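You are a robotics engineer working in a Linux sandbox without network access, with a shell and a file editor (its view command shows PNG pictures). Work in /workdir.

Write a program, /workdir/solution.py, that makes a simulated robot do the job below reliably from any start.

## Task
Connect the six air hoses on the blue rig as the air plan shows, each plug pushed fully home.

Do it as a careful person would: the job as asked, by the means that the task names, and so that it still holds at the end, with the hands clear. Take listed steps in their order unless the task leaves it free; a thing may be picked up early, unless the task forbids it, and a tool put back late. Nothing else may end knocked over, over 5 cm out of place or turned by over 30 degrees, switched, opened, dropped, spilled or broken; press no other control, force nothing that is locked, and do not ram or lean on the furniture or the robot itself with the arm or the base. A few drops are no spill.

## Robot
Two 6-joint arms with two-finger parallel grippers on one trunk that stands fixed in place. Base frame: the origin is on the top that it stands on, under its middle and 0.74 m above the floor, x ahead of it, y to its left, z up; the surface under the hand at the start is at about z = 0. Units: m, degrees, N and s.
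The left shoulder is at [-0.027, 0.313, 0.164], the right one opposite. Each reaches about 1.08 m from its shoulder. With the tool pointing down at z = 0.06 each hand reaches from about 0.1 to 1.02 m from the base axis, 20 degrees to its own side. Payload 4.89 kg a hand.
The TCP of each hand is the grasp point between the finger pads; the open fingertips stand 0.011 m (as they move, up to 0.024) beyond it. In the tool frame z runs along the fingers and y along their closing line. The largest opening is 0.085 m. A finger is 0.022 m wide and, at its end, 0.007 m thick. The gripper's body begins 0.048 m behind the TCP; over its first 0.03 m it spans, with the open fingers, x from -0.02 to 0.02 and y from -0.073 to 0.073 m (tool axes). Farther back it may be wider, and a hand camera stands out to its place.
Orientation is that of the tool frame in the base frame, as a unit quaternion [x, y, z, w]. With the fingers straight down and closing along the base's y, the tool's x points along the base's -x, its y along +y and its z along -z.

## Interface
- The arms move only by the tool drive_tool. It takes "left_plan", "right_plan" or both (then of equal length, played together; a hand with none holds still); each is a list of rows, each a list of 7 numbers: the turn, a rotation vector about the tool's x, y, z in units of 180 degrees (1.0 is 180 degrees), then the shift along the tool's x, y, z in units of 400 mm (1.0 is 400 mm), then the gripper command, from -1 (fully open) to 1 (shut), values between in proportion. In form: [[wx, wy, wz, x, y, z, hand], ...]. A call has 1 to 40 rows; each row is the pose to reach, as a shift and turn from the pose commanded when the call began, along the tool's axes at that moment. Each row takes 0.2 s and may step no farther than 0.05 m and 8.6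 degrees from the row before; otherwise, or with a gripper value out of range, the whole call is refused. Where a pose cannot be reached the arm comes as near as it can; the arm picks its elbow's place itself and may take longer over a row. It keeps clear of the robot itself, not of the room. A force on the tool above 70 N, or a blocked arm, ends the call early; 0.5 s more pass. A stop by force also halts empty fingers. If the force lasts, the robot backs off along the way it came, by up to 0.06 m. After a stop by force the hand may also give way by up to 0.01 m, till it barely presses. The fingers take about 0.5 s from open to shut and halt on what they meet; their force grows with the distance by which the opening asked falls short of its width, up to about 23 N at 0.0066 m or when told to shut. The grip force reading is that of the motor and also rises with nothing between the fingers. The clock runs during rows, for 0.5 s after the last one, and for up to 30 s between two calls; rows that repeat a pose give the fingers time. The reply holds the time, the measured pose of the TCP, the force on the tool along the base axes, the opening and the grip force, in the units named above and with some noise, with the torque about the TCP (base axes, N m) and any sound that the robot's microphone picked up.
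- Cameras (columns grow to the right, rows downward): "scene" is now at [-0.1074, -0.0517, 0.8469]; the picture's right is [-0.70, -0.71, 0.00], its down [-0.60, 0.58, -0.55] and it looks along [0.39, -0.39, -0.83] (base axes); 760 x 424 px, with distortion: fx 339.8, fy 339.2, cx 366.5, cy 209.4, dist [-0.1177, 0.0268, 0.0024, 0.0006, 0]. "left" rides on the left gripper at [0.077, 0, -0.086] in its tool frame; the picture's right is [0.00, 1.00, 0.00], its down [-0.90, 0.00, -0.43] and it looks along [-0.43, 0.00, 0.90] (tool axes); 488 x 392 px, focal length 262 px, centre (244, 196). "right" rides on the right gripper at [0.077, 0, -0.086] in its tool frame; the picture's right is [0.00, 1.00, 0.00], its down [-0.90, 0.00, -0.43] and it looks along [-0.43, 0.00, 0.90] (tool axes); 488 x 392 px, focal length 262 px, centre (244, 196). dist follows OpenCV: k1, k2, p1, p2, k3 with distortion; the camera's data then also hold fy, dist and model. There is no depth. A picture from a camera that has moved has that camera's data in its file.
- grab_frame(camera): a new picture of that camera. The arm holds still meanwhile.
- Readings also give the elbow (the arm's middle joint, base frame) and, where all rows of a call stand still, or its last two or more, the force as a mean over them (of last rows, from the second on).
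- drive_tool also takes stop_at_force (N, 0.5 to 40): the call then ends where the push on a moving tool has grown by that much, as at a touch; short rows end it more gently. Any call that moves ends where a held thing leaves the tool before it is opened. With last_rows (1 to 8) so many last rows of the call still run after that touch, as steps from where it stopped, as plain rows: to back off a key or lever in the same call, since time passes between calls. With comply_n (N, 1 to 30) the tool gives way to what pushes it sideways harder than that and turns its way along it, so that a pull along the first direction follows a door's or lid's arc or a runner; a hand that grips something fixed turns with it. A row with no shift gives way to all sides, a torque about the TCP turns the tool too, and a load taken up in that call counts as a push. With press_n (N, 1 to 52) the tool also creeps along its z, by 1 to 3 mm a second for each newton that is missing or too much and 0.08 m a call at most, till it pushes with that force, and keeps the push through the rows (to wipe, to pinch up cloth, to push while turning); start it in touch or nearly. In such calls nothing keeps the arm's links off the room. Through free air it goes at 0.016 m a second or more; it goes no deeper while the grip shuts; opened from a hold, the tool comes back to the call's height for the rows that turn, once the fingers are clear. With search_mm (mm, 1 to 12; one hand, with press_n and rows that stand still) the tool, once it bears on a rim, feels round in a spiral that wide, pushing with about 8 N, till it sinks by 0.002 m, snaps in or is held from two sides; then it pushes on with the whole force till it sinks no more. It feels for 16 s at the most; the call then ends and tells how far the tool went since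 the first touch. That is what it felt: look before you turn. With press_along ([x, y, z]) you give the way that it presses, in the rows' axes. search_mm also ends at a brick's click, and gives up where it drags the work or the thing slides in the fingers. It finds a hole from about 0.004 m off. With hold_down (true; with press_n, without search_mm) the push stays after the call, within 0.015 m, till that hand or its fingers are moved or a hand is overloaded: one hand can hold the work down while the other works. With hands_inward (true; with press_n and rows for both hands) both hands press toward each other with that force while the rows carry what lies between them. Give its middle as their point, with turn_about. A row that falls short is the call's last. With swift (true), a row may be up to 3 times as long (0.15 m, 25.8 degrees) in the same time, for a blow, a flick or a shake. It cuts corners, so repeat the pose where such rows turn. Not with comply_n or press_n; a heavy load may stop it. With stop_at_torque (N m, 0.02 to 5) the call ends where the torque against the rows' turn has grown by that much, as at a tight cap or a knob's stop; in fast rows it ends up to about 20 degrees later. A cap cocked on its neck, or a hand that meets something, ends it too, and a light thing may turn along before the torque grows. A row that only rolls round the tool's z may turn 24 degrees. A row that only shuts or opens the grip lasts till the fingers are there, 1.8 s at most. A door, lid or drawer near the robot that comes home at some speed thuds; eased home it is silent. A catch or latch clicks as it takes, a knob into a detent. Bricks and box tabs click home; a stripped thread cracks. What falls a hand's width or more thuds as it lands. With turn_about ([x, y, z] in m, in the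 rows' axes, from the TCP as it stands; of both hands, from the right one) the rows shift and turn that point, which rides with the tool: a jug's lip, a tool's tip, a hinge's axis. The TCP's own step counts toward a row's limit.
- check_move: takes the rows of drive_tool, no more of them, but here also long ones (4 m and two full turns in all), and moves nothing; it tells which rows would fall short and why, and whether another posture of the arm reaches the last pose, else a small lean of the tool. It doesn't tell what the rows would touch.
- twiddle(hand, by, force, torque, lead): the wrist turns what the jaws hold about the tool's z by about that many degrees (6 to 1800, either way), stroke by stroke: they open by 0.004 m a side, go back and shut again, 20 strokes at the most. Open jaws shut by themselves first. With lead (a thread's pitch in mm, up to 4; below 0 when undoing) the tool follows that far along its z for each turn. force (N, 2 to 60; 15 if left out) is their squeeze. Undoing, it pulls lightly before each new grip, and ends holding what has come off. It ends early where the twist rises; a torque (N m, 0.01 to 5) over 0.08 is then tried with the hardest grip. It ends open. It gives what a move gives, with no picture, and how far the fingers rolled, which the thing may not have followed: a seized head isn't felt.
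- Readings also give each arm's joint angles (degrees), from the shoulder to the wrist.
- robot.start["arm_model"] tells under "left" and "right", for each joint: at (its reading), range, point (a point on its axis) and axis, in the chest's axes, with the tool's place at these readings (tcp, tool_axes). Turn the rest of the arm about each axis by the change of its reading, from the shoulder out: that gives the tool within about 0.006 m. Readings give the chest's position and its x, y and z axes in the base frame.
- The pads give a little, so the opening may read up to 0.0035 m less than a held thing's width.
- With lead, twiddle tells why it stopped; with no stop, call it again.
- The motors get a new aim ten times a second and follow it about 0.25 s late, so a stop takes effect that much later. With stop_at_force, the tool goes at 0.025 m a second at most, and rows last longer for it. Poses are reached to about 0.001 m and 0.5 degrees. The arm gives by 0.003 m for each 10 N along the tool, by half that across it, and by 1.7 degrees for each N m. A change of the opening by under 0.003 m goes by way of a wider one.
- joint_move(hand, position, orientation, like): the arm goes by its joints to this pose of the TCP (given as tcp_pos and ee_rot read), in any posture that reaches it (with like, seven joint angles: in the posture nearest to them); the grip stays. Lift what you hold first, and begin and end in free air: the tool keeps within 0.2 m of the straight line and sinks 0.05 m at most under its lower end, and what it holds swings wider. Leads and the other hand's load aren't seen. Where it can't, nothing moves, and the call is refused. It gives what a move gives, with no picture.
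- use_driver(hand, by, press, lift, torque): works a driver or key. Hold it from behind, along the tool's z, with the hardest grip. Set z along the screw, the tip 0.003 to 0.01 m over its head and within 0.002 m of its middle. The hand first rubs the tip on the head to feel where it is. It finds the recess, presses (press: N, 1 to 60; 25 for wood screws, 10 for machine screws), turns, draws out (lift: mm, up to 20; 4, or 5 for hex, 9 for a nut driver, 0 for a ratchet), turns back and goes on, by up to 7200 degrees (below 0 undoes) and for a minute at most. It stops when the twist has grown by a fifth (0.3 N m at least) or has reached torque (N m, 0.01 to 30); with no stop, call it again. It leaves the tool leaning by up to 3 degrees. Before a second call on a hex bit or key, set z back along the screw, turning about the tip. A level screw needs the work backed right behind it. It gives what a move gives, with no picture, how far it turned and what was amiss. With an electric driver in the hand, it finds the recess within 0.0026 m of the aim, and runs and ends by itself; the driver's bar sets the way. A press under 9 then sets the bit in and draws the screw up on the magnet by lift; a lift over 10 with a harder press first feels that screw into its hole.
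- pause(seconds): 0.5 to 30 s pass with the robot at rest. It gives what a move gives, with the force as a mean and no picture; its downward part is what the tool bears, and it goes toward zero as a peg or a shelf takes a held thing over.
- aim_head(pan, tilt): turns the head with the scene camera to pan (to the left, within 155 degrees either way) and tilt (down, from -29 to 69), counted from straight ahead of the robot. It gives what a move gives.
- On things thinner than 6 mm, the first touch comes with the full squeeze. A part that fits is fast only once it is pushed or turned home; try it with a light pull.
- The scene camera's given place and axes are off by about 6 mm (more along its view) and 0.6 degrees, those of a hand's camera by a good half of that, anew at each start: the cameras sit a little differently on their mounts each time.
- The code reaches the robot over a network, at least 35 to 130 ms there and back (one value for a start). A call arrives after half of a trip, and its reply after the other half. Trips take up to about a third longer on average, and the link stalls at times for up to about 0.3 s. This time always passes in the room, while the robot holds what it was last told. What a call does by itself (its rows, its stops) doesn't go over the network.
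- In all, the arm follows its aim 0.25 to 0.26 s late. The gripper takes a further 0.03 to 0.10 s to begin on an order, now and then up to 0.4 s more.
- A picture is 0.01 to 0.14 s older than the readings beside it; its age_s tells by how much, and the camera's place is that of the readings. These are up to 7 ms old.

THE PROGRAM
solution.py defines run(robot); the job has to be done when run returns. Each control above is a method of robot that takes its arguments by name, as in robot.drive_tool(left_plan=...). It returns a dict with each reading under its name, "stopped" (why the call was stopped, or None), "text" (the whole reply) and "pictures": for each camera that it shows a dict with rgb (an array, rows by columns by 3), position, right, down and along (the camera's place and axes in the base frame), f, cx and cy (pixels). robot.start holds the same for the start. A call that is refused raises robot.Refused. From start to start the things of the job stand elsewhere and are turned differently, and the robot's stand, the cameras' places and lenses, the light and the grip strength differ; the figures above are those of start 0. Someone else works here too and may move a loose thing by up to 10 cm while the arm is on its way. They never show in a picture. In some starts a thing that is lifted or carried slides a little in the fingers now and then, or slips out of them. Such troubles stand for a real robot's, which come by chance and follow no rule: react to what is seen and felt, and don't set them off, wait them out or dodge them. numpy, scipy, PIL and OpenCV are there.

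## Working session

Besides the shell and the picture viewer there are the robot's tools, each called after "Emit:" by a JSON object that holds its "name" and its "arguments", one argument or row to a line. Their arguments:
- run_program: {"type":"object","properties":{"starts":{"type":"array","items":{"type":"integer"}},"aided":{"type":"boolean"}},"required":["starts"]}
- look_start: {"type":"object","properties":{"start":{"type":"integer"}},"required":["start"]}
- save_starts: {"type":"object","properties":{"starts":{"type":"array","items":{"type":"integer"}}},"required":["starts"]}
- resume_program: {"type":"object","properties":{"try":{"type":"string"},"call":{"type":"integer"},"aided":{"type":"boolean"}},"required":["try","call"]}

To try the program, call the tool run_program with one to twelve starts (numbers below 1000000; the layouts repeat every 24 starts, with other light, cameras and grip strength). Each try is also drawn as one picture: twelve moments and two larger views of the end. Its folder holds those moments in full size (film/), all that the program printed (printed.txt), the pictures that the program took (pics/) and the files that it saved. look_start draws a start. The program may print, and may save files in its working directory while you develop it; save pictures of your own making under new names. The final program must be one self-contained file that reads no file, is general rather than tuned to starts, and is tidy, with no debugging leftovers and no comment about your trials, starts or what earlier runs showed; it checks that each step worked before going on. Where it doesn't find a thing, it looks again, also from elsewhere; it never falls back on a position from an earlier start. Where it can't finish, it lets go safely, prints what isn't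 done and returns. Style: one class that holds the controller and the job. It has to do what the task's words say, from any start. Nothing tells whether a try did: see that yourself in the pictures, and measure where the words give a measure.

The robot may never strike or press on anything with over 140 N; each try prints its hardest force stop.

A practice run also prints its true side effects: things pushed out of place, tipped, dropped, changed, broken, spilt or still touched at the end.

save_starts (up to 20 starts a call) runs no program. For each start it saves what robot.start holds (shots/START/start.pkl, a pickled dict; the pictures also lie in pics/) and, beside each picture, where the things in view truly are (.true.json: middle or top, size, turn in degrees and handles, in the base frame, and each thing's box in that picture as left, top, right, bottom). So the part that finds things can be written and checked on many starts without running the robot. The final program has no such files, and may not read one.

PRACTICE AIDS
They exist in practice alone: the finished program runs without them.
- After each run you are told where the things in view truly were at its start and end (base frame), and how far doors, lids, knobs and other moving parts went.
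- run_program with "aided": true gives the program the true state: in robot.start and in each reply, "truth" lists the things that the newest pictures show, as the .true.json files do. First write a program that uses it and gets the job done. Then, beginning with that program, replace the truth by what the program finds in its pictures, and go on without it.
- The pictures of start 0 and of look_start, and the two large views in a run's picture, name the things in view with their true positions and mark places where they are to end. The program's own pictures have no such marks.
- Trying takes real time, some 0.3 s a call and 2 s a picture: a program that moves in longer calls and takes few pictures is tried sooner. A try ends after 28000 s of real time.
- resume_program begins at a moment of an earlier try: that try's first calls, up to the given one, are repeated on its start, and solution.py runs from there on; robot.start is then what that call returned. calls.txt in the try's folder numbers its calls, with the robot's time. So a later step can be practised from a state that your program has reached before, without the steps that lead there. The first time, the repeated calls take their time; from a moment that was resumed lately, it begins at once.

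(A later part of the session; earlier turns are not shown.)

```bash
cd /workdir; cat src/b_motion.py
```

```text
class HoseJob:
    def __init__(self, robot):
        self.robot, self.state = robot, robot.start
        self.aim = {hand: self.pose(hand) for hand in HANDS}
        self.gap = {hand: FULL_GAP for hand in HANDS}
        self.mount = {camera: np.zeros(6) for camera in HANDS + ("scene",)}
        self.white = {camera: np.ones(3, np.float32) for camera in HANDS + ("scene",)}
        self.rig = None
        self.rig_fit = {}
        self.refused = {hand: [] for hand in HANDS}
        self.parking = {}
        self.seated = {}
        self.hoses = {}
        self.loose = {}
        self.lying = {}
        self.fallen = {}
        self.held = {}
        self.fitter = None
        self.twist = 0.0
        self.missed = []
        self.mistaken = []
        self.blocked = []
        self.plans = {}
        self.failures = dict.fromkeys(PLAN, 0)
        self.overview = []
        self.working = None
        self.rng = np.random.default_rng(0)

    # ------------------------------------------------------------------ the room

    def pose(self, hand):
        return np.array(self.state[hand + "_tcp_pos"]), Rotation.from_quat(self.state[hand + "_ee_rot"]).as_matrix()

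    def joints(self, hand):
        return inverse(hand, *self.aim[hand])

    def port(self, name, hand=None):
        """Where a port is, as measured with this hand's camera."""
        if hand not in self.rig_fit:
            return self.rig + PORTS[name]
        fit = self.rig_fit[hand]
        return fit[:3] + Rotation.from_rotvec(fit[3:]).apply(PORTS[name])

    def opening(self, hand):
        return max(self.gap[hand], WIDTHS["sleeve"])

    def body(self, hand):
        """An arm as it stands, as rows of x, y, z, radius."""
        _, centres, radius = arm_spheres(hand, self.joints(hand), self.opening(hand))
        return np.column_stack([centres, radius])

    def feet(self):
        """The feet of the mast and the arms, as rows of x, y, z, radius."""
        return np.vstack([MAST[:2]] + [self.body(hand)[:1] * [1, 1, 0, 1.5] for hand in HANDS])

    def seated_plugs(self, hand):
        """The plugs that are home, as rows of x, y, z, radius."""
        return np.reshape([(*self.port(name, hand) + UP * z, radius) for name in self.seated
                           for z, radius in ((0.007, 0.0075), (0.017, 0.0075), (0.028, 0.0055))], (-1, 4))

    def hose_points(self, but=None):
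        """The room that the hoses off the table and their free plugs may take up, as rows of x, y, z, radius."""
        sway = np.sin(np.linspace(0, np.pi, 31))
        hoses = [np.column_stack([hose, 0.003 + sway * (0.015 if self.connected(colour) else 0.04)])
                 for colour, hose in self.hoses.items() if colour != but]
        return np.vstack([MAST[:0]] + hoses + [(*plug.middle, plug.doubt) for colour, plug in self.loose.items() if colour != but])

    def off_rig(self, points):
        return np.min([box_distance(points - self.rig, box) for box in RIG_BOXES], 0)

    def off_card(self, points):
        return 0.91 * box_distance((points - self.rig) @ CARD_LEAN, CARD)

    def sight_range(self, eye, sight):
        """How far these lines of sight go before they meet the rig or the card."""
        eye = eye - self.rig
        return np.minimum(box_range(eye, sight, RIG_BOXES), box_range(eye @ CARD_LEAN, sight @ CARD_LEAN, [CARD]))

    def margins(self, hand, q, gap=None, room=0.0, other=None, but=None):
        """The arm's free distance from each kind of obstacle, in columns.

        With room, further columns ask for that much more, also from the hoses but one.
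        The other arm is taken as it stands unless its joint angles are given.
        """
        flat, gap = np.reshape(q, (-1, 6)), gap or self.opening(hand)
        other = self.joints(OTHER[hand]) if other is None else other
        out = np.full((len(flat), 16), -1.0)
        valid = np.flatnonzero(np.all((flat >= JOINT_LOW) & (flat <= JOINT_HIGH), -1))
        for rows in np.array_split(valid, len(valid) // 400 + 1) if len(valid) else []:
            part, p, r = arm_spheres(hand, flat[rows], gap)
            rel, moving, outer, links = p - self.rig, part > 0, part > 2, r + np.where(part < 4, 0.012, 0.0)
            squares, inner = np.einsum("...i,...i", p, p), part < 3
            own = squares[:, None, outer] + squares[:, inner, None] - 2 * p[:, inner] @ p[:, outer].transpose(0, 2, 1)
            own = np.sqrt(np.abs(own)) - r[inner, None]
            refused = np.reshape(self.refused[hand] + [np.full(6, 9.0)], (-1, 6))
            arm = arms_apart(hand, flat[rows], gap, other[rows] if other.ndim > 1 else other, self.opening(OTHER[hand]))
            folded = 0.1 * (np.radians([143, 135]) - flat[rows][:, [2, 4]]).max(-1, keepdims=True)
            table, rig, mast, *rest, hoses = [m.min(-1) for m in (
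                (p[..., 2] - links - 0.025 * (part < 4))[:, outer],
                self.off_rig(p[:, outer]) - (links + 0.005 * (part == 4))[outer],
                off_spheres(p, MAST) - r - np.where(part < 4, 0.03, 0.012),
                (np.minimum(0.366 - rel[..., 0], rel[..., 1] + 0.516) - r)[:, moving],
                (box_distance(rel, (-1.5, -0.495, -0.6, -0.12, 0.92)) - r)[:, moving],
                (self.off_card(p) - links)[:, moving],
                np.minimum(own[:, part[inner] < 2].min(1) - r[outer] - 0.035, folded),
                (own[:, part[inner] == 2].min(1) - r[outer] - 0.025)[:, part[outer] > 3],
                0.2 * distances(flat[rows] * JOINT_WEIGHT, refused * JOINT_WEIGHT) - 0.025,
                off_spheres(p[:, outer], self.seated_plugs(hand)) - links[outer],
                off_spheres(p[:, outer], self.hose_points(but) if room else MAST[:0]) - r[outer])]
            out[rows] = np.column_stack([table, rig, mast, arm, *rest, table - room, rig - room, mast - room / 3,
                                         arm - room / 2, hoses - room])
        return out.reshape(np.shape(q)[:-1] + (16,))

    def clearance(self, hand, q, **options):
        return self.margins(hand, q, **options).min(-1)

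    # ------------------------------------------------------------------ moving

    def route(self, start, goal, scale, margins, turns=600):
        """Fine steps from start to goal with no margin below zero, by a tree from each end; None if none is found.

        A margin that is below zero at an end may be as low near that end.
        """
        ends = np.array([start, goal]) * scale
        slack = np.minimum(margins(ends / scale) - 0.002, 0)
        if slack.min() < -0.5:
            return None

        def edge(a, b):
            return np.linspace(a, b, int(np.abs(b - a).max() / 0.035) + 2)

        def free(steps):
            near = ramp(np.abs(steps[:, None] - ends).max(-1), 0.8, 0.25)
            return (margins(steps / scale) >= (near[..., None] * slack).min(1)).all(-1)

        path = list(ends) if free(edge(*ends)).all() else None
        trees = [[[ends[0]]], [[ends[1]]]]
        for turn in range(0 if path else turns):
            tree, far_tree = trees[turn % 2], trees[1 - turn % 2]
            target = ends[0] + (ends[1] - ends[0]) * self.rng.random() + self.rng.normal(size=len(start)) * (0.2 + turn / 300)
            branch = min(tree, key=lambda nodes: np.linalg.norm(nodes[-1] - target))
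            steps = edge(branch[-1], target)[:30]
            last = np.argmin(np.append(free(steps), False)) - 2
            if last < 1:
                continue
            tree.append(branch + [steps[last]])
            far = min(far_tree, key=lambda nodes: np.linalg.norm(nodes[-1] - steps[last]))
            if free(edge(steps[last], far[-1])).all():
                path = (tree[-1] + far[::-1])[::-1 if turn % 2 else 1]
                for _ in range(40):
                    s, t = np.sort(self.rng.uniform(0, len(path) - 1, 2))
                    a, b = [path[int(u)] + u % 1 * (path[int(u) + 1] - path[int(u)]) for u in (s, t)]
                    if int(s) < int(t) and free(edge(a, b)).all():
                        path = path[:int(s) + 1] + [a, b] + path[int(t) + 1:]
                break
        return path and np.concatenate([edge(a, b)[1:] for a, b in zip(path, path[1:])]) / scale

    def drive(self, poses, **options):
        """Sends rows of tool poses for one hand or both as one call. Returns whether the call ran to its end."""
        plans = {}
        for hand, (points, rots) in poses.items():
            p0, r0 = self.aim[hand]
            grip = np.full(len(points), np.clip(1 - 2 * self.gap[hand] / FULL_GAP, -1, 1))
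            turns = Rotation.from_matrix(r0.T @ rots).as_rotvec() / np.pi
            plans[hand + "_plan"] = np.column_stack([turns, (points - p0) @ r0 / 0.4, grip]).tolist()
        self.state = self.robot.drive_tool(**plans, **options)
        short = dict(re.findall(r"(left|right) hand out of reach.*?row (\d+)", self.state["text"]))
        for hand, (points, rots) in poses.items():
            if hand in short:
                row = min(int(short[hand]), len(points) - 1)
                self.refused[hand].append(np.nan_to_num(inverse(hand, points[row], rots[row])))
            self.aim[hand] = self.pose(hand)
        return not short and not self.state["stopped"]

    def follow(self, steps, speed=1.0):
        """Drives one hand or both through fine steps of joint angles; by feel with a hose in hand or near one."""
        steps = {hand: np.vstack([self.joints(hand), q]) for hand, q in steps.items()}
        spans = 1e-9
        for hand, q in steps.items():
            points, rots = forward(hand, q)
            turns = Rotation.from_matrix(rots[:-1].transpose(0, 2, 1) @ rots[1:]).magnitude()
            spans = np.maximum(spans, np.maximum(np.linalg.norm(np.diff(points, axis=0), axis=1) / 0.04, turns / 0.14))
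        marks = np.append(0, np.cumsum(spans / speed))
        at = np.append(np.linspace(0, marks[-1], int(marks[-1]) + 2)[1:], marks[-1])
        rows = {hand: make_interp_spline(marks, q, 1)(at) for hand, q in steps.items()}
        near = np.any([(self.margins(hand, q, room=0.03)[:, -1] < 0) | (hand in self.held) for hand, q in rows.items()], 0)
        near = minimum_filter1d(maximum_filter1d(near, 7, mode="nearest"), 5, mode="nearest")
        cuts = np.r_[0, np.flatnonzero(np.diff(near)) + 1, len(at)]
        return all(self.drive({hand: forward(hand, q[k:min(k + 40, end)]) for hand, q in rows.items()},
                              **({"stop_at_force": 10} if near[k] else {}))
                   for start, end in zip(cuts, cuts[1:]) for k in range(start, end, 40))

    def way_out(self, hand, q, room):
        """Steps that draw the hand back along its fingers till it has this much room, as far as that helps."""
        p, rot = forward(hand, q)
        steps = inverse(hand, p - np.arange(0, 0.13, 0.01)[:, None] * rot[:, 2], rot[None])
        margins = self.margins(hand, steps, room=room)
        useful = (margins[:-1].min(-1) < 0) & (margins[1:] > np.minimum(margins[:-1] - 0.001, 0.002)).all(-1)
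        useful &= np.abs(np.diff(steps, axis=0)).max(-1) < 0.3
        return np.vstack([q, steps[1:np.argmin(np.append(useful, False)) + 1]])

    def go(self, hand, goal, room=0.03):
        """Takes the empty hand to these joint angles on a path that keeps clear of everything."""
        for _ in range(4):
            leave, arrive = self.way_out(hand, self.joints(hand), room), self.way_out(hand, goal, room)[::-1]
            routes = (self.route(leave[-1], arrive[0], JOINT_WEIGHT, lambda q: self.margins(hand, q, room=room * share), turns)
                      for share, turns in ((1, 200), (0.5, 300), (0.1, 600)))
            steps = next((steps for steps in routes if steps is not None), None)
            if steps is None:
                break
            if self.follow({hand: np.vstack([leave, steps, arrive])}):
                return
            if self.state["stopped"]:
                self.withdraw(hand)
        raise Failed("no free way for the %s arm" % hand)

    def open_lengths(self, hand, points):
        """For rows of places that begin where the hand is: its joint angles, and how many places it can go through."""
        q = inverse(hand, points, self.aim[hand][1][None])
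        flat = q.reshape(-1, 6)
        steps = {name: flat if name == hand else np.tile(self.joints(name), (len(flat), 1)) for name in self.held}
        margins = (self.carry_margins(steps, 0) if hand in self.held else self.margins(hand, flat)).reshape(q.shape[:-1] + (-1,))
        free = (margins > np.minimum(margins[..., :1, :], 0) - 0.002).all(-1)
        free &= np.abs(np.diff(q, axis=-2, prepend=q[..., :1, :])).max(-1) < 0.25
        return q, np.maximum(np.cumprod(free, -1).sum(-1), 1)

    def shift(self, hand, way, **options):
        """Moves a hand straight by this much, or as far as it can go."""
        points = self.aim[hand][0] + np.linspace(0, 1, int(np.linalg.norm(way) / 0.005) + 2)[:, None] * way
        return self.line(hand, points[self.open_lengths(hand, points)[1] - 1], step=0.01, **options)

    def give_way(self, hand):
        """Yields to what pulls on a hand. Returns the side of the hand, seen along its fingers, on which that acts."""
        z = self.aim[hand][1][:, 2]
        force, torque = (np.array(self.state[hand + name]) for name in ("_contact_force", "_wrist_torque"))
        if np.linalg.norm(force) < 2:
            return np.zeros(3)
        self.shift(hand, 0.02 * unit(force))
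        side = cross(force, torque + 0.09 * cross(z, force)) / (force @ force) - 0.03 * unit(force)
        return unit(side - z * (side @ z))

    def withdraw(self, hand):
        """Takes a hand out from among the hoses; where one holds it, the hand steps aside and tries again.

        Returns whether the hand came free.
        """
        t, tried = np.linspace(0, 1, 13)[:, None], []
        for _ in range(4 if hand in self.held else 10):
            caught = self.give_way(hand) if self.state["stopped"] else np.zeros(3)
            p, rot = self.aim[hand]
            asides = np.vstack([np.zeros(3), heading(np.arange(0, 360, 45)) @ rot.T]).repeat(3, 0)
            outs = np.tile(unit([-rot[:, 2], UP - rot[:, 2], UP]), (9, 1))
            ways = np.array([0.05 * aside * ramp(t, 0, 0.33) + 0.13 * out * ramp(t, 0.33 * aside.any(), 1)
                             for aside, out in zip(asides, outs)])
            q, lengths = self.open_lengths(hand, p + ways)
            own = self.held[hand].plug.colour if hand in self.held else None
            brushing = self.brushing(hand, np.nan_to_num(q)[..., None, :], self.arches(own)) + np.zeros(q.shape[:2])
            cost = np.where(np.arange(13) < lengths[:, None], brushing, 3).mean(-1) + 0.15 * asides.any(-1) + asides @ caught
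            cost += 0.05 * outs @ rot[:, 2] + sum(ramp(np.abs(ways - way).max((1, 2)), 0.07, 0) for way in tried)
            k = cost.argmin()
            tried.append(ways[k])
            if self.drive({hand: (p + ways[k, :lengths[k]], np.tile(rot, (lengths[k], 1, 1)))}, stop_at_force=8):
                return True
        return False

    def line(self, hand, p=None, rot=None, gap=None, step=0.03, hold=1, **options):
        """A straight move, or with no pose a change of the opening alone."""
        p0, r0 = self.aim[hand]
        p, rot = p0 if p is None else p, r0 if rot is None else rot
        if gap is not None:
            self.gap[hand] = gap
        turn = Rotation.from_matrix(r0.T @ rot).as_rotvec()
        count = max(1, int(np.ceil(max(np.linalg.norm(p - p0) / step, np.linalg.norm(turn) / np.radians(6)))))
        t = np.minimum(np.arange(1, count + hold + 1) / count, 1)[:, None]
        return self.drive({hand: (p0 + t * (p - p0), r0 @ Rotation.from_rotvec(t * turn).as_matrix())}, **options)

    def choose_parking(self):
        """For each arm, a raised posture out of the other one's way."""
        q = np.radians([[pan, lift, elbow, lift + elbow + tilt, swing, 0] for pan in range(-120, 31, 10)
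                        for lift, elbow in ((-10, 60), (0, 40), (-20, 60)) for tilt in (0, 45) for swing in (90, 130)])
        for hand in HANDS:
            lane = np.linspace(self.body(OTHER[hand])[0, :3], self.rig, 8) * LEVEL + UP * 0.45
            part, centres, radius = arm_spheres(hand, q, FULL_GAP)
            away = (distances(centres, lane).min(-1) - radius)[:, part > 2].min(-1)
            merit = np.minimum(away, 0.42) + 5 * np.minimum(self.clearance(hand, q, other=self.parking.get(OTHER[hand])), 0.025)
            self.parking[hand] = q[np.argmax(merit - 0.01 * np.abs(q - np.radians([0, -10, 60, 50, 90, 0])).sum(-1))]

    def park(self, hand):
        try:
            if np.abs(self.parking[hand] - self.joints(hand)).max() > 0.05:
                self.go(hand, self.parking[hand])
        except Failed as trouble:
            print("%s; it stays where it is" % trouble)

    # ------------------------------------------------------------------ looking

    def view_of(self, camera, picture):
        u, _, vt = np.linalg.svd(np.array([picture["right"], picture["down"], picture["along"]], float))
        lens = np.array([[picture["f"], 0, picture["cx"] - 0.5], [0, picture.get("fy", picture["f"]), picture["cy"] - 0.5],
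                         [0, 0, 1]])
        view = SimpleNamespace(camera=camera, rgb=picture["rgb"], given=(np.array(picture["position"], float), u @ vt),
                               lens=lens, dist=np.array(picture.get("dist", np.zeros(5)), float), maps={})
        self.place(view, self.mount[camera])
        spheres = np.vstack([self.body(hand) for hand in HANDS] + [MAST])
        offset, radius = spheres[:, :3] - view.pos, spheres[:, 3] * 1.15 + 0.001
        distance = np.linalg.norm(offset, axis=1)
        outside = distance > radius + (0.1 if camera == "scene" else 0.012)
        height, width = view.rgb.shape[:2]
        pixels = np.stack(np.meshgrid(np.arange(1.5, width, 4), np.arange(1.5, height, 4)), -1)
        sight = rays(view, pixels)
        hits = sight @ offset[outside].T > np.sqrt(distance[outside] ** 2 - radius[outside] ** 2)
        view.clear = cv2.resize(1 - hits.any(-1).astype(np.float32), (width, height))
        nearest = np.where(hits, (distance - 0.5 * radius)[outside], 2).min(-1, initial=2).astype(np.float32)
        view.to_robot = cv2.resize(nearest, (width, height), interpolation=cv2.INTER_NEAREST)
        if self.rig is not None:
            view.range = cv2.resize(self.sight_range(view.pos, sight).astype(np.float32), (width, height))
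        return view

    @staticmethod
    def place(view, mount):
        pos, rot = view.given
        view.pos, view.rot = pos + mount[:3] @ rot, Rotation.from_rotvec(mount[3:]).as_matrix() @ rot

    def look(self, camera):
        return self.view_of(camera, self.robot.grab_frame(camera=camera)["pictures"][camera])

    def look_at(self, hand, targets, ranges, elevations, cost=None, room=0.03):
        """Takes a picture of some points from a free vantage: near, unhidden and low in cost(way back, camera axes)."""
        targets = np.atleast_2d(targets)
        azimuth, elevation, roll, distance = np.reshape(
            np.meshgrid(np.arange(0, 360, 20), np.radians(elevations), np.arange(0, 360, 45), ranges), (4, -1))
        back = heading(azimuth) * np.cos(elevation)[:, None] + UP * np.sin(elevation)[:, None]
        eye = targets.mean(0) + back * distance[:, None]
        axes = frame(-back, heading(azimuth + 90)) @ frame(UP, heading(roll))
        rot = axes @ Rotation.from_rotvec([0, CAMERA_TILT - (0.17 if self.gap[hand] < 0.05 else 0.04), 0]).as_matrix()
        q = inverse(hand, eye - rot @ CAMERA_AT, rot)
        total = 0.2 * np.abs((q - self.joints(hand)) * JOINT_WEIGHT).max(-1) + 4 * (distance - ranges[0])
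        total = total + (cost(back, axes) if cost else 0)
        total[~np.all((q >= JOINT_LOW) & (q <= JOINT_HIGH), -1)] = np.inf
        order = np.argsort(total)[:np.isfinite(total).sum()]
        fixed = np.vstack([self.body(OTHER[hand]), MAST, self.seated_plugs(hand)])
        for k in range(0, len(order), 400):
            free = order[k:k + 400][self.clearance(hand, q[order[k:k + 400]], room=room) > 0.004]
            if len(free) == 0:
                continue
            part, own, radius = arm_spheres(hand, q[free], self.opening(hand))
            centres = np.concatenate([own, np.tile(fixed[:, :3], (len(free), 1, 1))], 1) - eye[free, None]
            radius, length = np.append(radius, fixed[:, 3]), np.linalg.norm(centres, axis=-1)[:, None]
            sight = targets - eye[free, None]
            along = unit(sight) @ centres.transpose(0, 2, 1)
            hidden = ((along > 0.03) & (length ** 2 - along ** 2 < (1.2 * radius) ** 2)).any(-1)
            local = sight @ axes[free]
            hidden |= (np.abs(local[..., :2]) > local[..., 2:] * (0.55, 0.8)).any(-1)
            hidden |= self.sight_range(eye[free, None], unit(sight)) < np.linalg.norm(sight, axis=-1) - 0.005
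            goals, total = q[free], total[free] + 6 * hidden.mean(-1)
            for _ in range(3):
                try:
                    self.go(hand, goals[total.argmin()], room)
                    return self.look(hand)
                except Failed:
                    total += 5 * ramp(np.abs((goals - goals[total.argmin()]) * JOINT_WEIGHT).max(-1), 1.5, 0)
            break
        return None

    # ------------------------------------------------------------------ the rig

    def find_rig(self):
        """Finds the blue plate with its white blocks; the head looks round if the first pictures don't show it."""
        x, y = np.mgrid[-0.2:0.95:0.005, -1.1:1.1:0.005]
        grid = np.stack([*np.mgrid[-32:33, -34:35] * 0.005, np.full((65, 69), -1.0)], -1)
        plate = (box_distance(grid, PLATE) < -0.002) & np.all([box_distance(grid, b) > 0.004 for b in RIG_BOXES[1:]], 0)
        layers = [(PLATE[4], plate - 0.7 * (box_distance(grid, PLATE) > 0.003))]
        layers += [(block[4], -1.0 * (box_distance(grid, block) < -0.003)) for block in BLOCKS]
        views = [self.view_of(camera, picture) for camera, picture in self.state["pictures"].items()]
        score = np.zeros(x.shape)
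        for pan in (0, -50, 50, None):
            for view in views:
                rgb = cv2.GaussianBlur(view.rgb.astype(np.float32), (0, 0), 0.7) + 6
                blue = ramp(np.log(rgb[..., 2] / rgb[..., 0]), 0.2, 0.5) * view.clear
                for z, kernel in layers:
                    seen = sample(blue, project(view, np.stack([x, y, 0 * x + z], -1)))
                    score += cv2.filter2D(seen, -1, kernel / plate.sum(), borderType=cv2.BORDER_CONSTANT)
            if score.max() > 0.22:
                self.rig = np.array([x.flat[score.argmax()], y.flat[score.argmax()], 0.0])
                return
            if pan is not None:
                self.state = self.robot.aim_head(pan=pan, tilt=55)
                views = [self.look("scene")]
        raise Failed("the rig was not found")

    def port_scores(self, view, reach):
        """For each port, how well a blue ring fits at each half millimetre round its expected place."""
        rgb = view.rgb.astype(np.float32) + 8
        blue = np.log(rgb[..., 2] / rgb[..., 0])
        radius = np.hypot(*np.mgrid[-24:25, -24:25]) * 0.0005
        ring = ((radius > 0.0046) & (radius < 0.0078)) - 0.4 * ((radius >= 0.0078) & (radius < 0.0098))
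        ring = cv2.GaussianBlur(ring.astype(np.float32), (0, 0), 1.2)
        n = 24 + round(reach / 0.0005)
        grid = np.stack([*np.mgrid[-n:n + 1, -n:n + 1] * 0.0005, np.zeros((2 * n + 1, 2 * n + 1))], -1)
        return {name: cv2.matchTemplate(sample(blue, project(view, self.port(name, view.camera) + grid)), ring,
                                        cv2.TM_CCOEFF_NORMED) for name in PORTS}

    def spot_ports(self, view, reach):
        """The pixel positions of the ports that a picture shows clearly."""
        found = {}
        for name, score in self.port_scores(view, reach).items():
            i, j = np.unravel_index(score.argmax(), score.shape)
            if score[i, j] > 0.8 and 0 < min(i, j) and max(i, j) < len(score) - 1:
                shift = [k - len(score) // 2 + 0.5 * (a - c) / (a - 2 * b + c)
                         for k, (a, b, c) in ((i, score[i - 1:i + 2, j]), (j, score[i, j - 1:j + 2]))]
                found[name] = project(view, self.port(name, view.camera) + np.append(shift, 0) * 0.0005)
        return found

    def calibrate(self, hand):
        """Measures the rig's pose and the seat of this hand's camera from pictures of the ports."""
        views = []

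        def novelty(back, axes):
            likeness = [(axes[..., 0] @ -v.rot[1]) * 0.5 + 2 * back @ -v.rot[2] for v in views]
            return np.max(likeness, 0) if views else -2 * back[:, 2]

        def errors(x):
            self.rig_fit[hand] = x[:6]
            out = [x[2:3] / 0.01, x[3:5] / 0.01, x[6:9] / 0.03, x[9:] / 0.05]
            for view, found in zip(views, spots):
                self.place(view, x[6:])
                out += [project(view, self.port(name, hand)) - pixel for name, pixel in found.items()]
            return np.concatenate(out)

        x = np.r_[self.rig, np.zeros(9)]
        for _ in range(7):
            view = self.look_at(hand, [self.port(name) for name in PORTS], (0.3, 0.37), (50, 65, 85), novelty, 0.06)
            if view is None:
                break
            if not views:
                total = sum(cv2.dilate(s, np.ones((5, 5))) for s in self.port_scores(view, 0.035).values())
                x[:2] += (np.array(np.unravel_index(total.argmax(), total.shape)) - len(total) // 2) * 0.0005
                self.rig_fit[hand] = x[:6]
            views.append(view)
            spots = [self.spot_ports(v, 0.012) for v in views]
            x = least_squares(errors, x, loss="soft_l1", f_scale=0.3, x_scale="jac").x
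            spread = np.median(np.abs(errors(x)))
            self.rig, self.mount[hand] = np.append(x[:2], 0), x[6:]
            if sum(len(found) >= 6 for found in spots) >= 4 and spread < 0.4:
                self.balance(hand, views)
                return views
        self.rig_fit.pop(hand, None)
        self.mount[hand] = np.zeros(6)
        return []

    def balance(self, camera, views):
        """Takes the camera's white from the tops of the blocks."""
        spots = np.array([self.port(name, camera) + (0.003, side, 0) for name in PORTS for side in (-0.014, 0.014)])
        seen = np.vstack([sample(view.rgb * (view.clear[..., None] > 0.9), project(view, spots)) for view in views])
        seen = seen[(seen.max(1) < 245) & (seen.min(1) > 30)].astype(np.float32)
        if len(seen):
            self.white[camera] = np.median(seen / seen[:, 1:2], 0)
```

```bash
cd /workdir; cat src/c_plugs.py
```

```text
    # ------------------------------------------------------------------ finding plugs

    def tint(self, view, colour):
        """How much each pixel looks like this colour, from 0 to 1."""
        if colour not in view.maps:
            rgb = cv2.GaussianBlur(view.rgb.astype(np.float32), (0, 0), 0.6) / self.white[view.camera]
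            hue, saturation, value = cv2.split(cv2.cvtColor(rgb, cv2.COLOR_RGB2HSV))
            sheen = 1.5 / (value + 1) + 0.25 * ramp(np.abs(hue - TINTS["blue"][0]), 40, 20)
            if colour == "black":
                level = cv2.blur(cv2.morphologyEx(cv2.medianBlur(value, 5), cv2.MORPH_CLOSE, np.ones((35, 35))), (25, 25))
                level = np.maximum(level, 0.6 * np.median(value[view.clear > 0.5]))
                like = ramp(value / level, 0.8, 0.5) * ramp(saturation - sheen, 0.13, 0.06)
            elif colour == "blackest":
                darkest = cv2.erode(cv2.medianBlur(value, 5), cv2.getStructuringElement(cv2.MORPH_ELLIPSE, (17, 17)))
                like = self.tint(view, "black") * ramp(value / (darkest + 3), 1.9, 1.3)
            elif colour == "steel":
                like = ramp(saturation - sheen, 0.13, 0.07)
            else:
                off = np.radians(hue - TINTS[colour][0])
                like = ramp(saturation * np.cos(off) / TINTS[colour][1], 0.3, 0.8)
                like *= ramp(saturation * np.abs(np.sin(off)), *((0.06, 0.025) if colour == "blue" else (0.16, 0.08)))
            view.maps[colour] = like.astype(np.float32)
        return view.maps[colour]

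    def sleeve_votes(self, colour, views, points, blind):
        """How well a sleeve-sized blob with brass nearby shows at each point.

        A picture that doesn't see a point counts against it with the share given as blind.
        """
        votes, weights = 0, 0.05
        for view in views:
            pixels = project(view, points)
            seen = visible(view, points, colour)
            if seen.max() < 0.5:
                continue
            scale = view.lens[0, 0] / np.median((points[seen > 0.5] - view.pos) @ view.rot[2])
            mask = view.clear if colour == "black" else 1
            core, wide = (cv2.GaussianBlur(self.tint(view, name) * mask, (0, 0), scale * size)
                          for name, size in ((colour, 0.0035), (BESIDE[colour], 0.011)))
            reach = 2 * int(scale * 0.02) + 1
            brass = cv2.dilate(cv2.GaussianBlur(self.tint(view, "brass"), (0, 0), scale * 0.002), np.ones((reach, reach)))
            weight = min(scale / 600, 1.5) ** 2
            votes = votes + weight * seen * sample((core - 0.7 * wide) * ramp(brass, -0.2, 0.5), pixels)
            weights = weights + weight * np.maximum(seen, blind)
        return votes / weights + np.zeros(len(points))

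    def plug_scores(self, colour, views, shoulder, along, blind=0.0):
        """How well plugs at these poses fit the pictures, from 0 to 1."""
        sleeve = ((-0.0045, 0.0054), (0, 0.007), (0.0045, 0.0054), (-0.0105, 0), (0.0105, 0))
        spots = np.array([(t, *side) for side in sleeve for t in (-0.020, -0.012, -0.004)]
                         + [(t, 0, 0.0037) for t in (0.011, 0.018, 0.025)]
                         + [(-0.0285, -0.0015, 0.004), (-0.0285, 0.0015, 0.004), (-0.039, 0, 0.003)])
        total, weights = 0, 0.05
        for view in views:
            across = cross(along, unit(shoulder - view.pos))
            axes = np.stack([along, unit(across), cross(along, unit(across))], -2)
            points = shoulder[..., None, :] + spots @ axes
            pixels = project(view, points)
            like = sample(self.tint(view, colour), pixels)
            rows = like[..., :9].reshape(like.shape[:-1] + (3, 3)).mean(-1)
            stray = sample(self.tint(view, BESIDE[colour]), pixels[..., 9:18, :])
            fill = 0.5 * rows.mean(-1) + 0.5 * np.minimum(rows[..., 0], rows[..., 2])
            brass = sample(self.tint(view, "brass"), pixels[..., 18:20, :]).mean(-1)
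            clear = visible(view, points[..., [0, 1, 18, 15, 16, 17], :], colour)
            steel = sample(self.tint(view, "steel"), pixels[..., 15:18, :]) * (1 - 0.7 * stray[..., 6:])
            steel = (0.5 + (steel - 0.5) * clear[..., 3:]).mean(-1)
            score = (fill * (1 - 0.6 * stray[..., :6].mean(-1)) * ramp(brass, -0.25, 0.7) * ramp(steel, -0.7, 0.6)
                     * ramp(like[..., 20], -2, 0.5))
            seen = clear[..., :3].min(-1) * ramp(np.linalg.norm(across, axis=-1), 0, 0.7)
            weight = np.minimum(0.45 / np.linalg.norm(shoulder - view.pos, axis=-1), 1.5) ** 2
            total, weights = total + weight * seen * score, weights + weight * np.maximum(seen, blind)
        return total / weights

    @staticmethod
    def draw_plug(sight, eye, shoulder, along, blur):
        """Which share of each line of sight meets the plug's stem, sleeve, cone and first bit of hose."""
        cosine = sight @ along
        sine = np.sqrt(np.maximum(1 - cosine ** 2, 0.02))
        offset = shoulder - eye
        aside = np.abs(sight @ cross(offset, along)) / sine
        place = (cosine * (sight @ offset) - offset @ along) / sine ** 2
        shares = []
        for start, end, radius in (STEM, SLEEVE, CONE, STUB):
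            cap = np.abs(cosine) * np.sqrt(np.maximum(radius ** 2 - aside ** 2, 0))
            edges = (radius - aside, (place - start) * sine + cap, (end - place) * sine + cap)
            shares.append(np.prod([0.5 + 0.5 * np.tanh(edge / blur) for edge in edges], 0))
        rest = 1.0
        for k in (3, 2, 1, 0) if offset @ along > 0 else (0, 1, 2, 3):
            shares[k], rest = shares[k] * rest, rest * (1 - shares[k])
        return shares

    def fit_plug(self, colour, views, shoulder, along, prior):
        """Refines a plug's pose against the pictures; prior(shoulder, along) gives further errors to keep small."""
        for softness in (2.0, 0.9):
            patches = []
            for view in views:
                scale = view.lens[0, 0] / max((shoulder - view.pos) @ view.rot[2], 0.05)
                ends = np.clip(project(view, shoulder + np.outer([-0.028, 0.008], along)), -999, 999).round().astype(int)
                area = cv2.line(np.zeros(view.clear.shape, np.uint8), *map(tuple, ends.tolist()), 1, int(0.024 * scale) + 2)
                distance = np.linalg.norm(shoulder - view.pos)
                free = view.clear > 0.9 if colour == "black" else view.to_robot > distance + 0.02
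                v, u = np.nonzero(area * free * (view.range > distance - 0.03))
                keep = (u + v) % 2 == 0 if len(u) > 1200 else slice(None)
                u, v = u[keep], v[keep]
                if len(u) < 30:
                    continue
                sight, blur = rays(view, np.stack([u, v], -1)), softness / scale
                weight = 1 - self.draw_plug(sight, view.pos, shoulder + 0.001 * along, along, blur)[0] * (colour == "black")
                for name in [name for name in self.seated if self.seated[name] == colour]:
                    weight *= ramp(sum(self.draw_plug(sight, view.pos, self.port(name, view.camera), -UP, 0.001)), 0.2, 0.02)
                maps = [self.tint(view, name)[v, u] for name in (colour, BESIDE[colour], "brass")]
                patches.append((view.pos, sight, blur, weight, *maps))
            base, axes = shoulder, frame(along, np.roll(along, 1) + 0.3)

            def pose(x):
                return base + x[:3] * 0.001, unit(axes @ [x[3] * 0.03, x[4] * 0.03, 1])

            def errors(x):
                out = [prior(*pose(x)), 0.02 * x]
                for eye, sight, blur, weight, like, stray, brass in patches:
                    _, sleeve, cone, stub = self.draw_plug(sight, eye, *pose(x), blur)
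                    if colour == "yellow":
                        out += [weight * (sleeve + stub + cone - np.maximum(like, brass))]
                    else:
                        excess = (sleeve + stub) * (1 - like) - (1 - sleeve - stub) * stray
                        out += [weight * excess, 0.7 * weight * (cone - brass)]
                return np.concatenate(out)

            shoulder, along = pose(least_squares(errors, np.zeros(5), max_nfev=12, xtol=1e-2, ftol=1e-3).x)
        return shoulder, along

    @staticmethod
    def lying_prior(lying):
        return lambda shoulder, along: (shoulder[2] + along[2] * np.array([0, -0.024]) - 0.007) / (0.002 if lying else 1.0)

    def find_plugs(self, colour, views, centre, size, lying, count=6, pointing=-0.4 * UP):
        """The plugs of one colour that the pictures show in a box, best first.

        Those that don't lie flat may point any way but against the given one; the longer that is, the nearer to it.
        """
        step = max(0.003, np.sqrt(size[0] * size[1]) / (110 if lying else 55))
        axes = [c + np.arange(-s, s + 1e-6, step) for c, s in zip(centre, size)]
        points = np.stack(np.meshgrid(*axes), -1).reshape(-1, 3)
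        held = [(*self.held_pose(hold, self.joints(hand))[0], 0.024) for hand, hold in self.held.items()
                if hold.ready and not self.home(colour)]
        seated = np.vstack([self.seated_plugs(views[-1].camera)] + held)
        points = points[np.minimum(np.minimum(self.off_rig(points), points[:, 2]), off_spheres(points, seated)) > 0.003]
        blind = 0.0 if lying else 0.5
        votes = self.sleeve_votes(colour, views, points, blind)
        if lying:
            ways = heading(np.arange(0, 360, 10))
        else:
            height = np.linspace(-0.998, 0.998, 440)[:, None]
            ways = heading(137.508 * np.arange(440)) * np.sqrt(1 - height ** 2) + UP * height
            ways = ways[ways @ unit(pointing) > 1.5 * np.linalg.norm(pointing) - 1.2]
        shifts = np.array([0.006, 0.009, 0.012, 0.015, 0.018])[:, None, None]
        guesses = []
        for _ in range(3 * count):
            if votes.max() < 0.12:
                break
            middle = points[votes.argmax()]
            votes[np.linalg.norm(points - middle, axis=1) < 0.011] = 0
            shoulders, alongs = np.broadcast_arrays(middle + shifts * ways, ways)
            scores = self.plug_scores(colour, views, shoulders, alongs, blind)
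            k = np.unravel_index(scores.argmax(), scores.shape)
            guesses.append((scores[k], shoulders[k], alongs[k]))

        plugs = []
        for score, shoulder, along in sorted(guesses, key=lambda guess: -guess[0])[:count]:
            if score > 0.15:
                shoulder, along = self.fit_plug(colour, views, shoulder, along, self.lying_prior(lying))
                score = float(self.plug_scores(colour, views, shoulder, along, blind))
                plugs.append(plug_at(colour, *laid_flat(shoulder, along, 0.0025), score))
        plugs.sort(key=lambda plug: -plug.score)
        return [plug for k, plug in enumerate(plugs) if plug.score > 0.3 and off_spheres(plug.middle, seated) > 0.002
                and all(np.linalg.norm(plug.middle - other.middle) > 0.011 for other in plugs[:k])]

    def hose_evidence(self, colour, views, points, ways):
        """How well a thin line of this colour shows at these points and runs these ways, from 0 to 1."""
        total, weights = 0, 0.05
        for view in views:
            across = 0.008 * unit(cross(ways, points - view.pos))
            middle, left, right = sample(self.tint(view, colour), project(view, [points, points + across, points - across]))
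            weight = visible(view, points, colour) * np.minimum(0.45 / np.linalg.norm(points - view.pos, axis=-1), 1.2) ** 2
            total, weights = total + weight * np.sqrt(np.maximum(middle - 0.5 * (left + right), 0)), weights + weight
        return (total / weights) ** 2

    def trace(self, plug, twin, views):
        """Follows a hose through the pictures from one of its plugs, toward the other if that is known."""
        count = 39
        step = HOSE_LENGTH / count
        bends = np.array([(0, 0, 1)] + [UP + np.tan(bend) * way for bend, number in ((0.12, 4), (0.26, 8), (0.45, 12), (0.68, 12))
                                        for way in heading(np.arange(number) * 360 / number)])
        views = sorted(views, key=lambda view: -visible(view, plug.shoulder - np.outer([0, 0.08, 0.16], plug.along)).sum()
                       / np.linalg.norm(view.pos - plug.shoulder))[:4]
        lines, ways, scores = (plug.shoulder + CONE[0] * plug.along)[None, None], -plug.along[None], np.zeros(1)
        for k in range(count):
            ways = unit(bends) @ frame(ways, UP + [1e-3, 0, 0]).transpose(0, 2, 1)
            points = lines[:, -1:] + step * ways
            points[..., 2] = np.maximum(points[..., 2], WIDTHS["hose"] / 2)
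            ways = unit(points - lines[:, -1:])
            scores = scores[:, None] + self.hose_evidence(plug.colour, views, points, ways)
            scores -= (bends[:, :2] ** 2).sum(-1) + 0.12 * ramp(points[..., 2], 0.003, 0.012)
            if twin is not None:
                rest = np.linalg.norm(points - twin.shoulder - CONE[0] * twin.along, axis=-1)
                scores -= 20 * np.maximum(rest - (count - k) * step, 0)
            order = np.argsort(-scores, None)[:2500]
            cells = np.hstack([points.reshape(-1, 3)[order] // 0.003, ways.reshape(-1, 3)[order] // 0.25]) @ 31.0 ** np.arange(6)
            keep = np.unravel_index(order[np.sort(np.unique(cells, return_index=True)[1])[:400]], scores.shape)
            lines, ways, scores = np.hstack([lines[keep[0]], points[keep][:, None]]), ways[keep], scores[keep]
        return lines[0]
```

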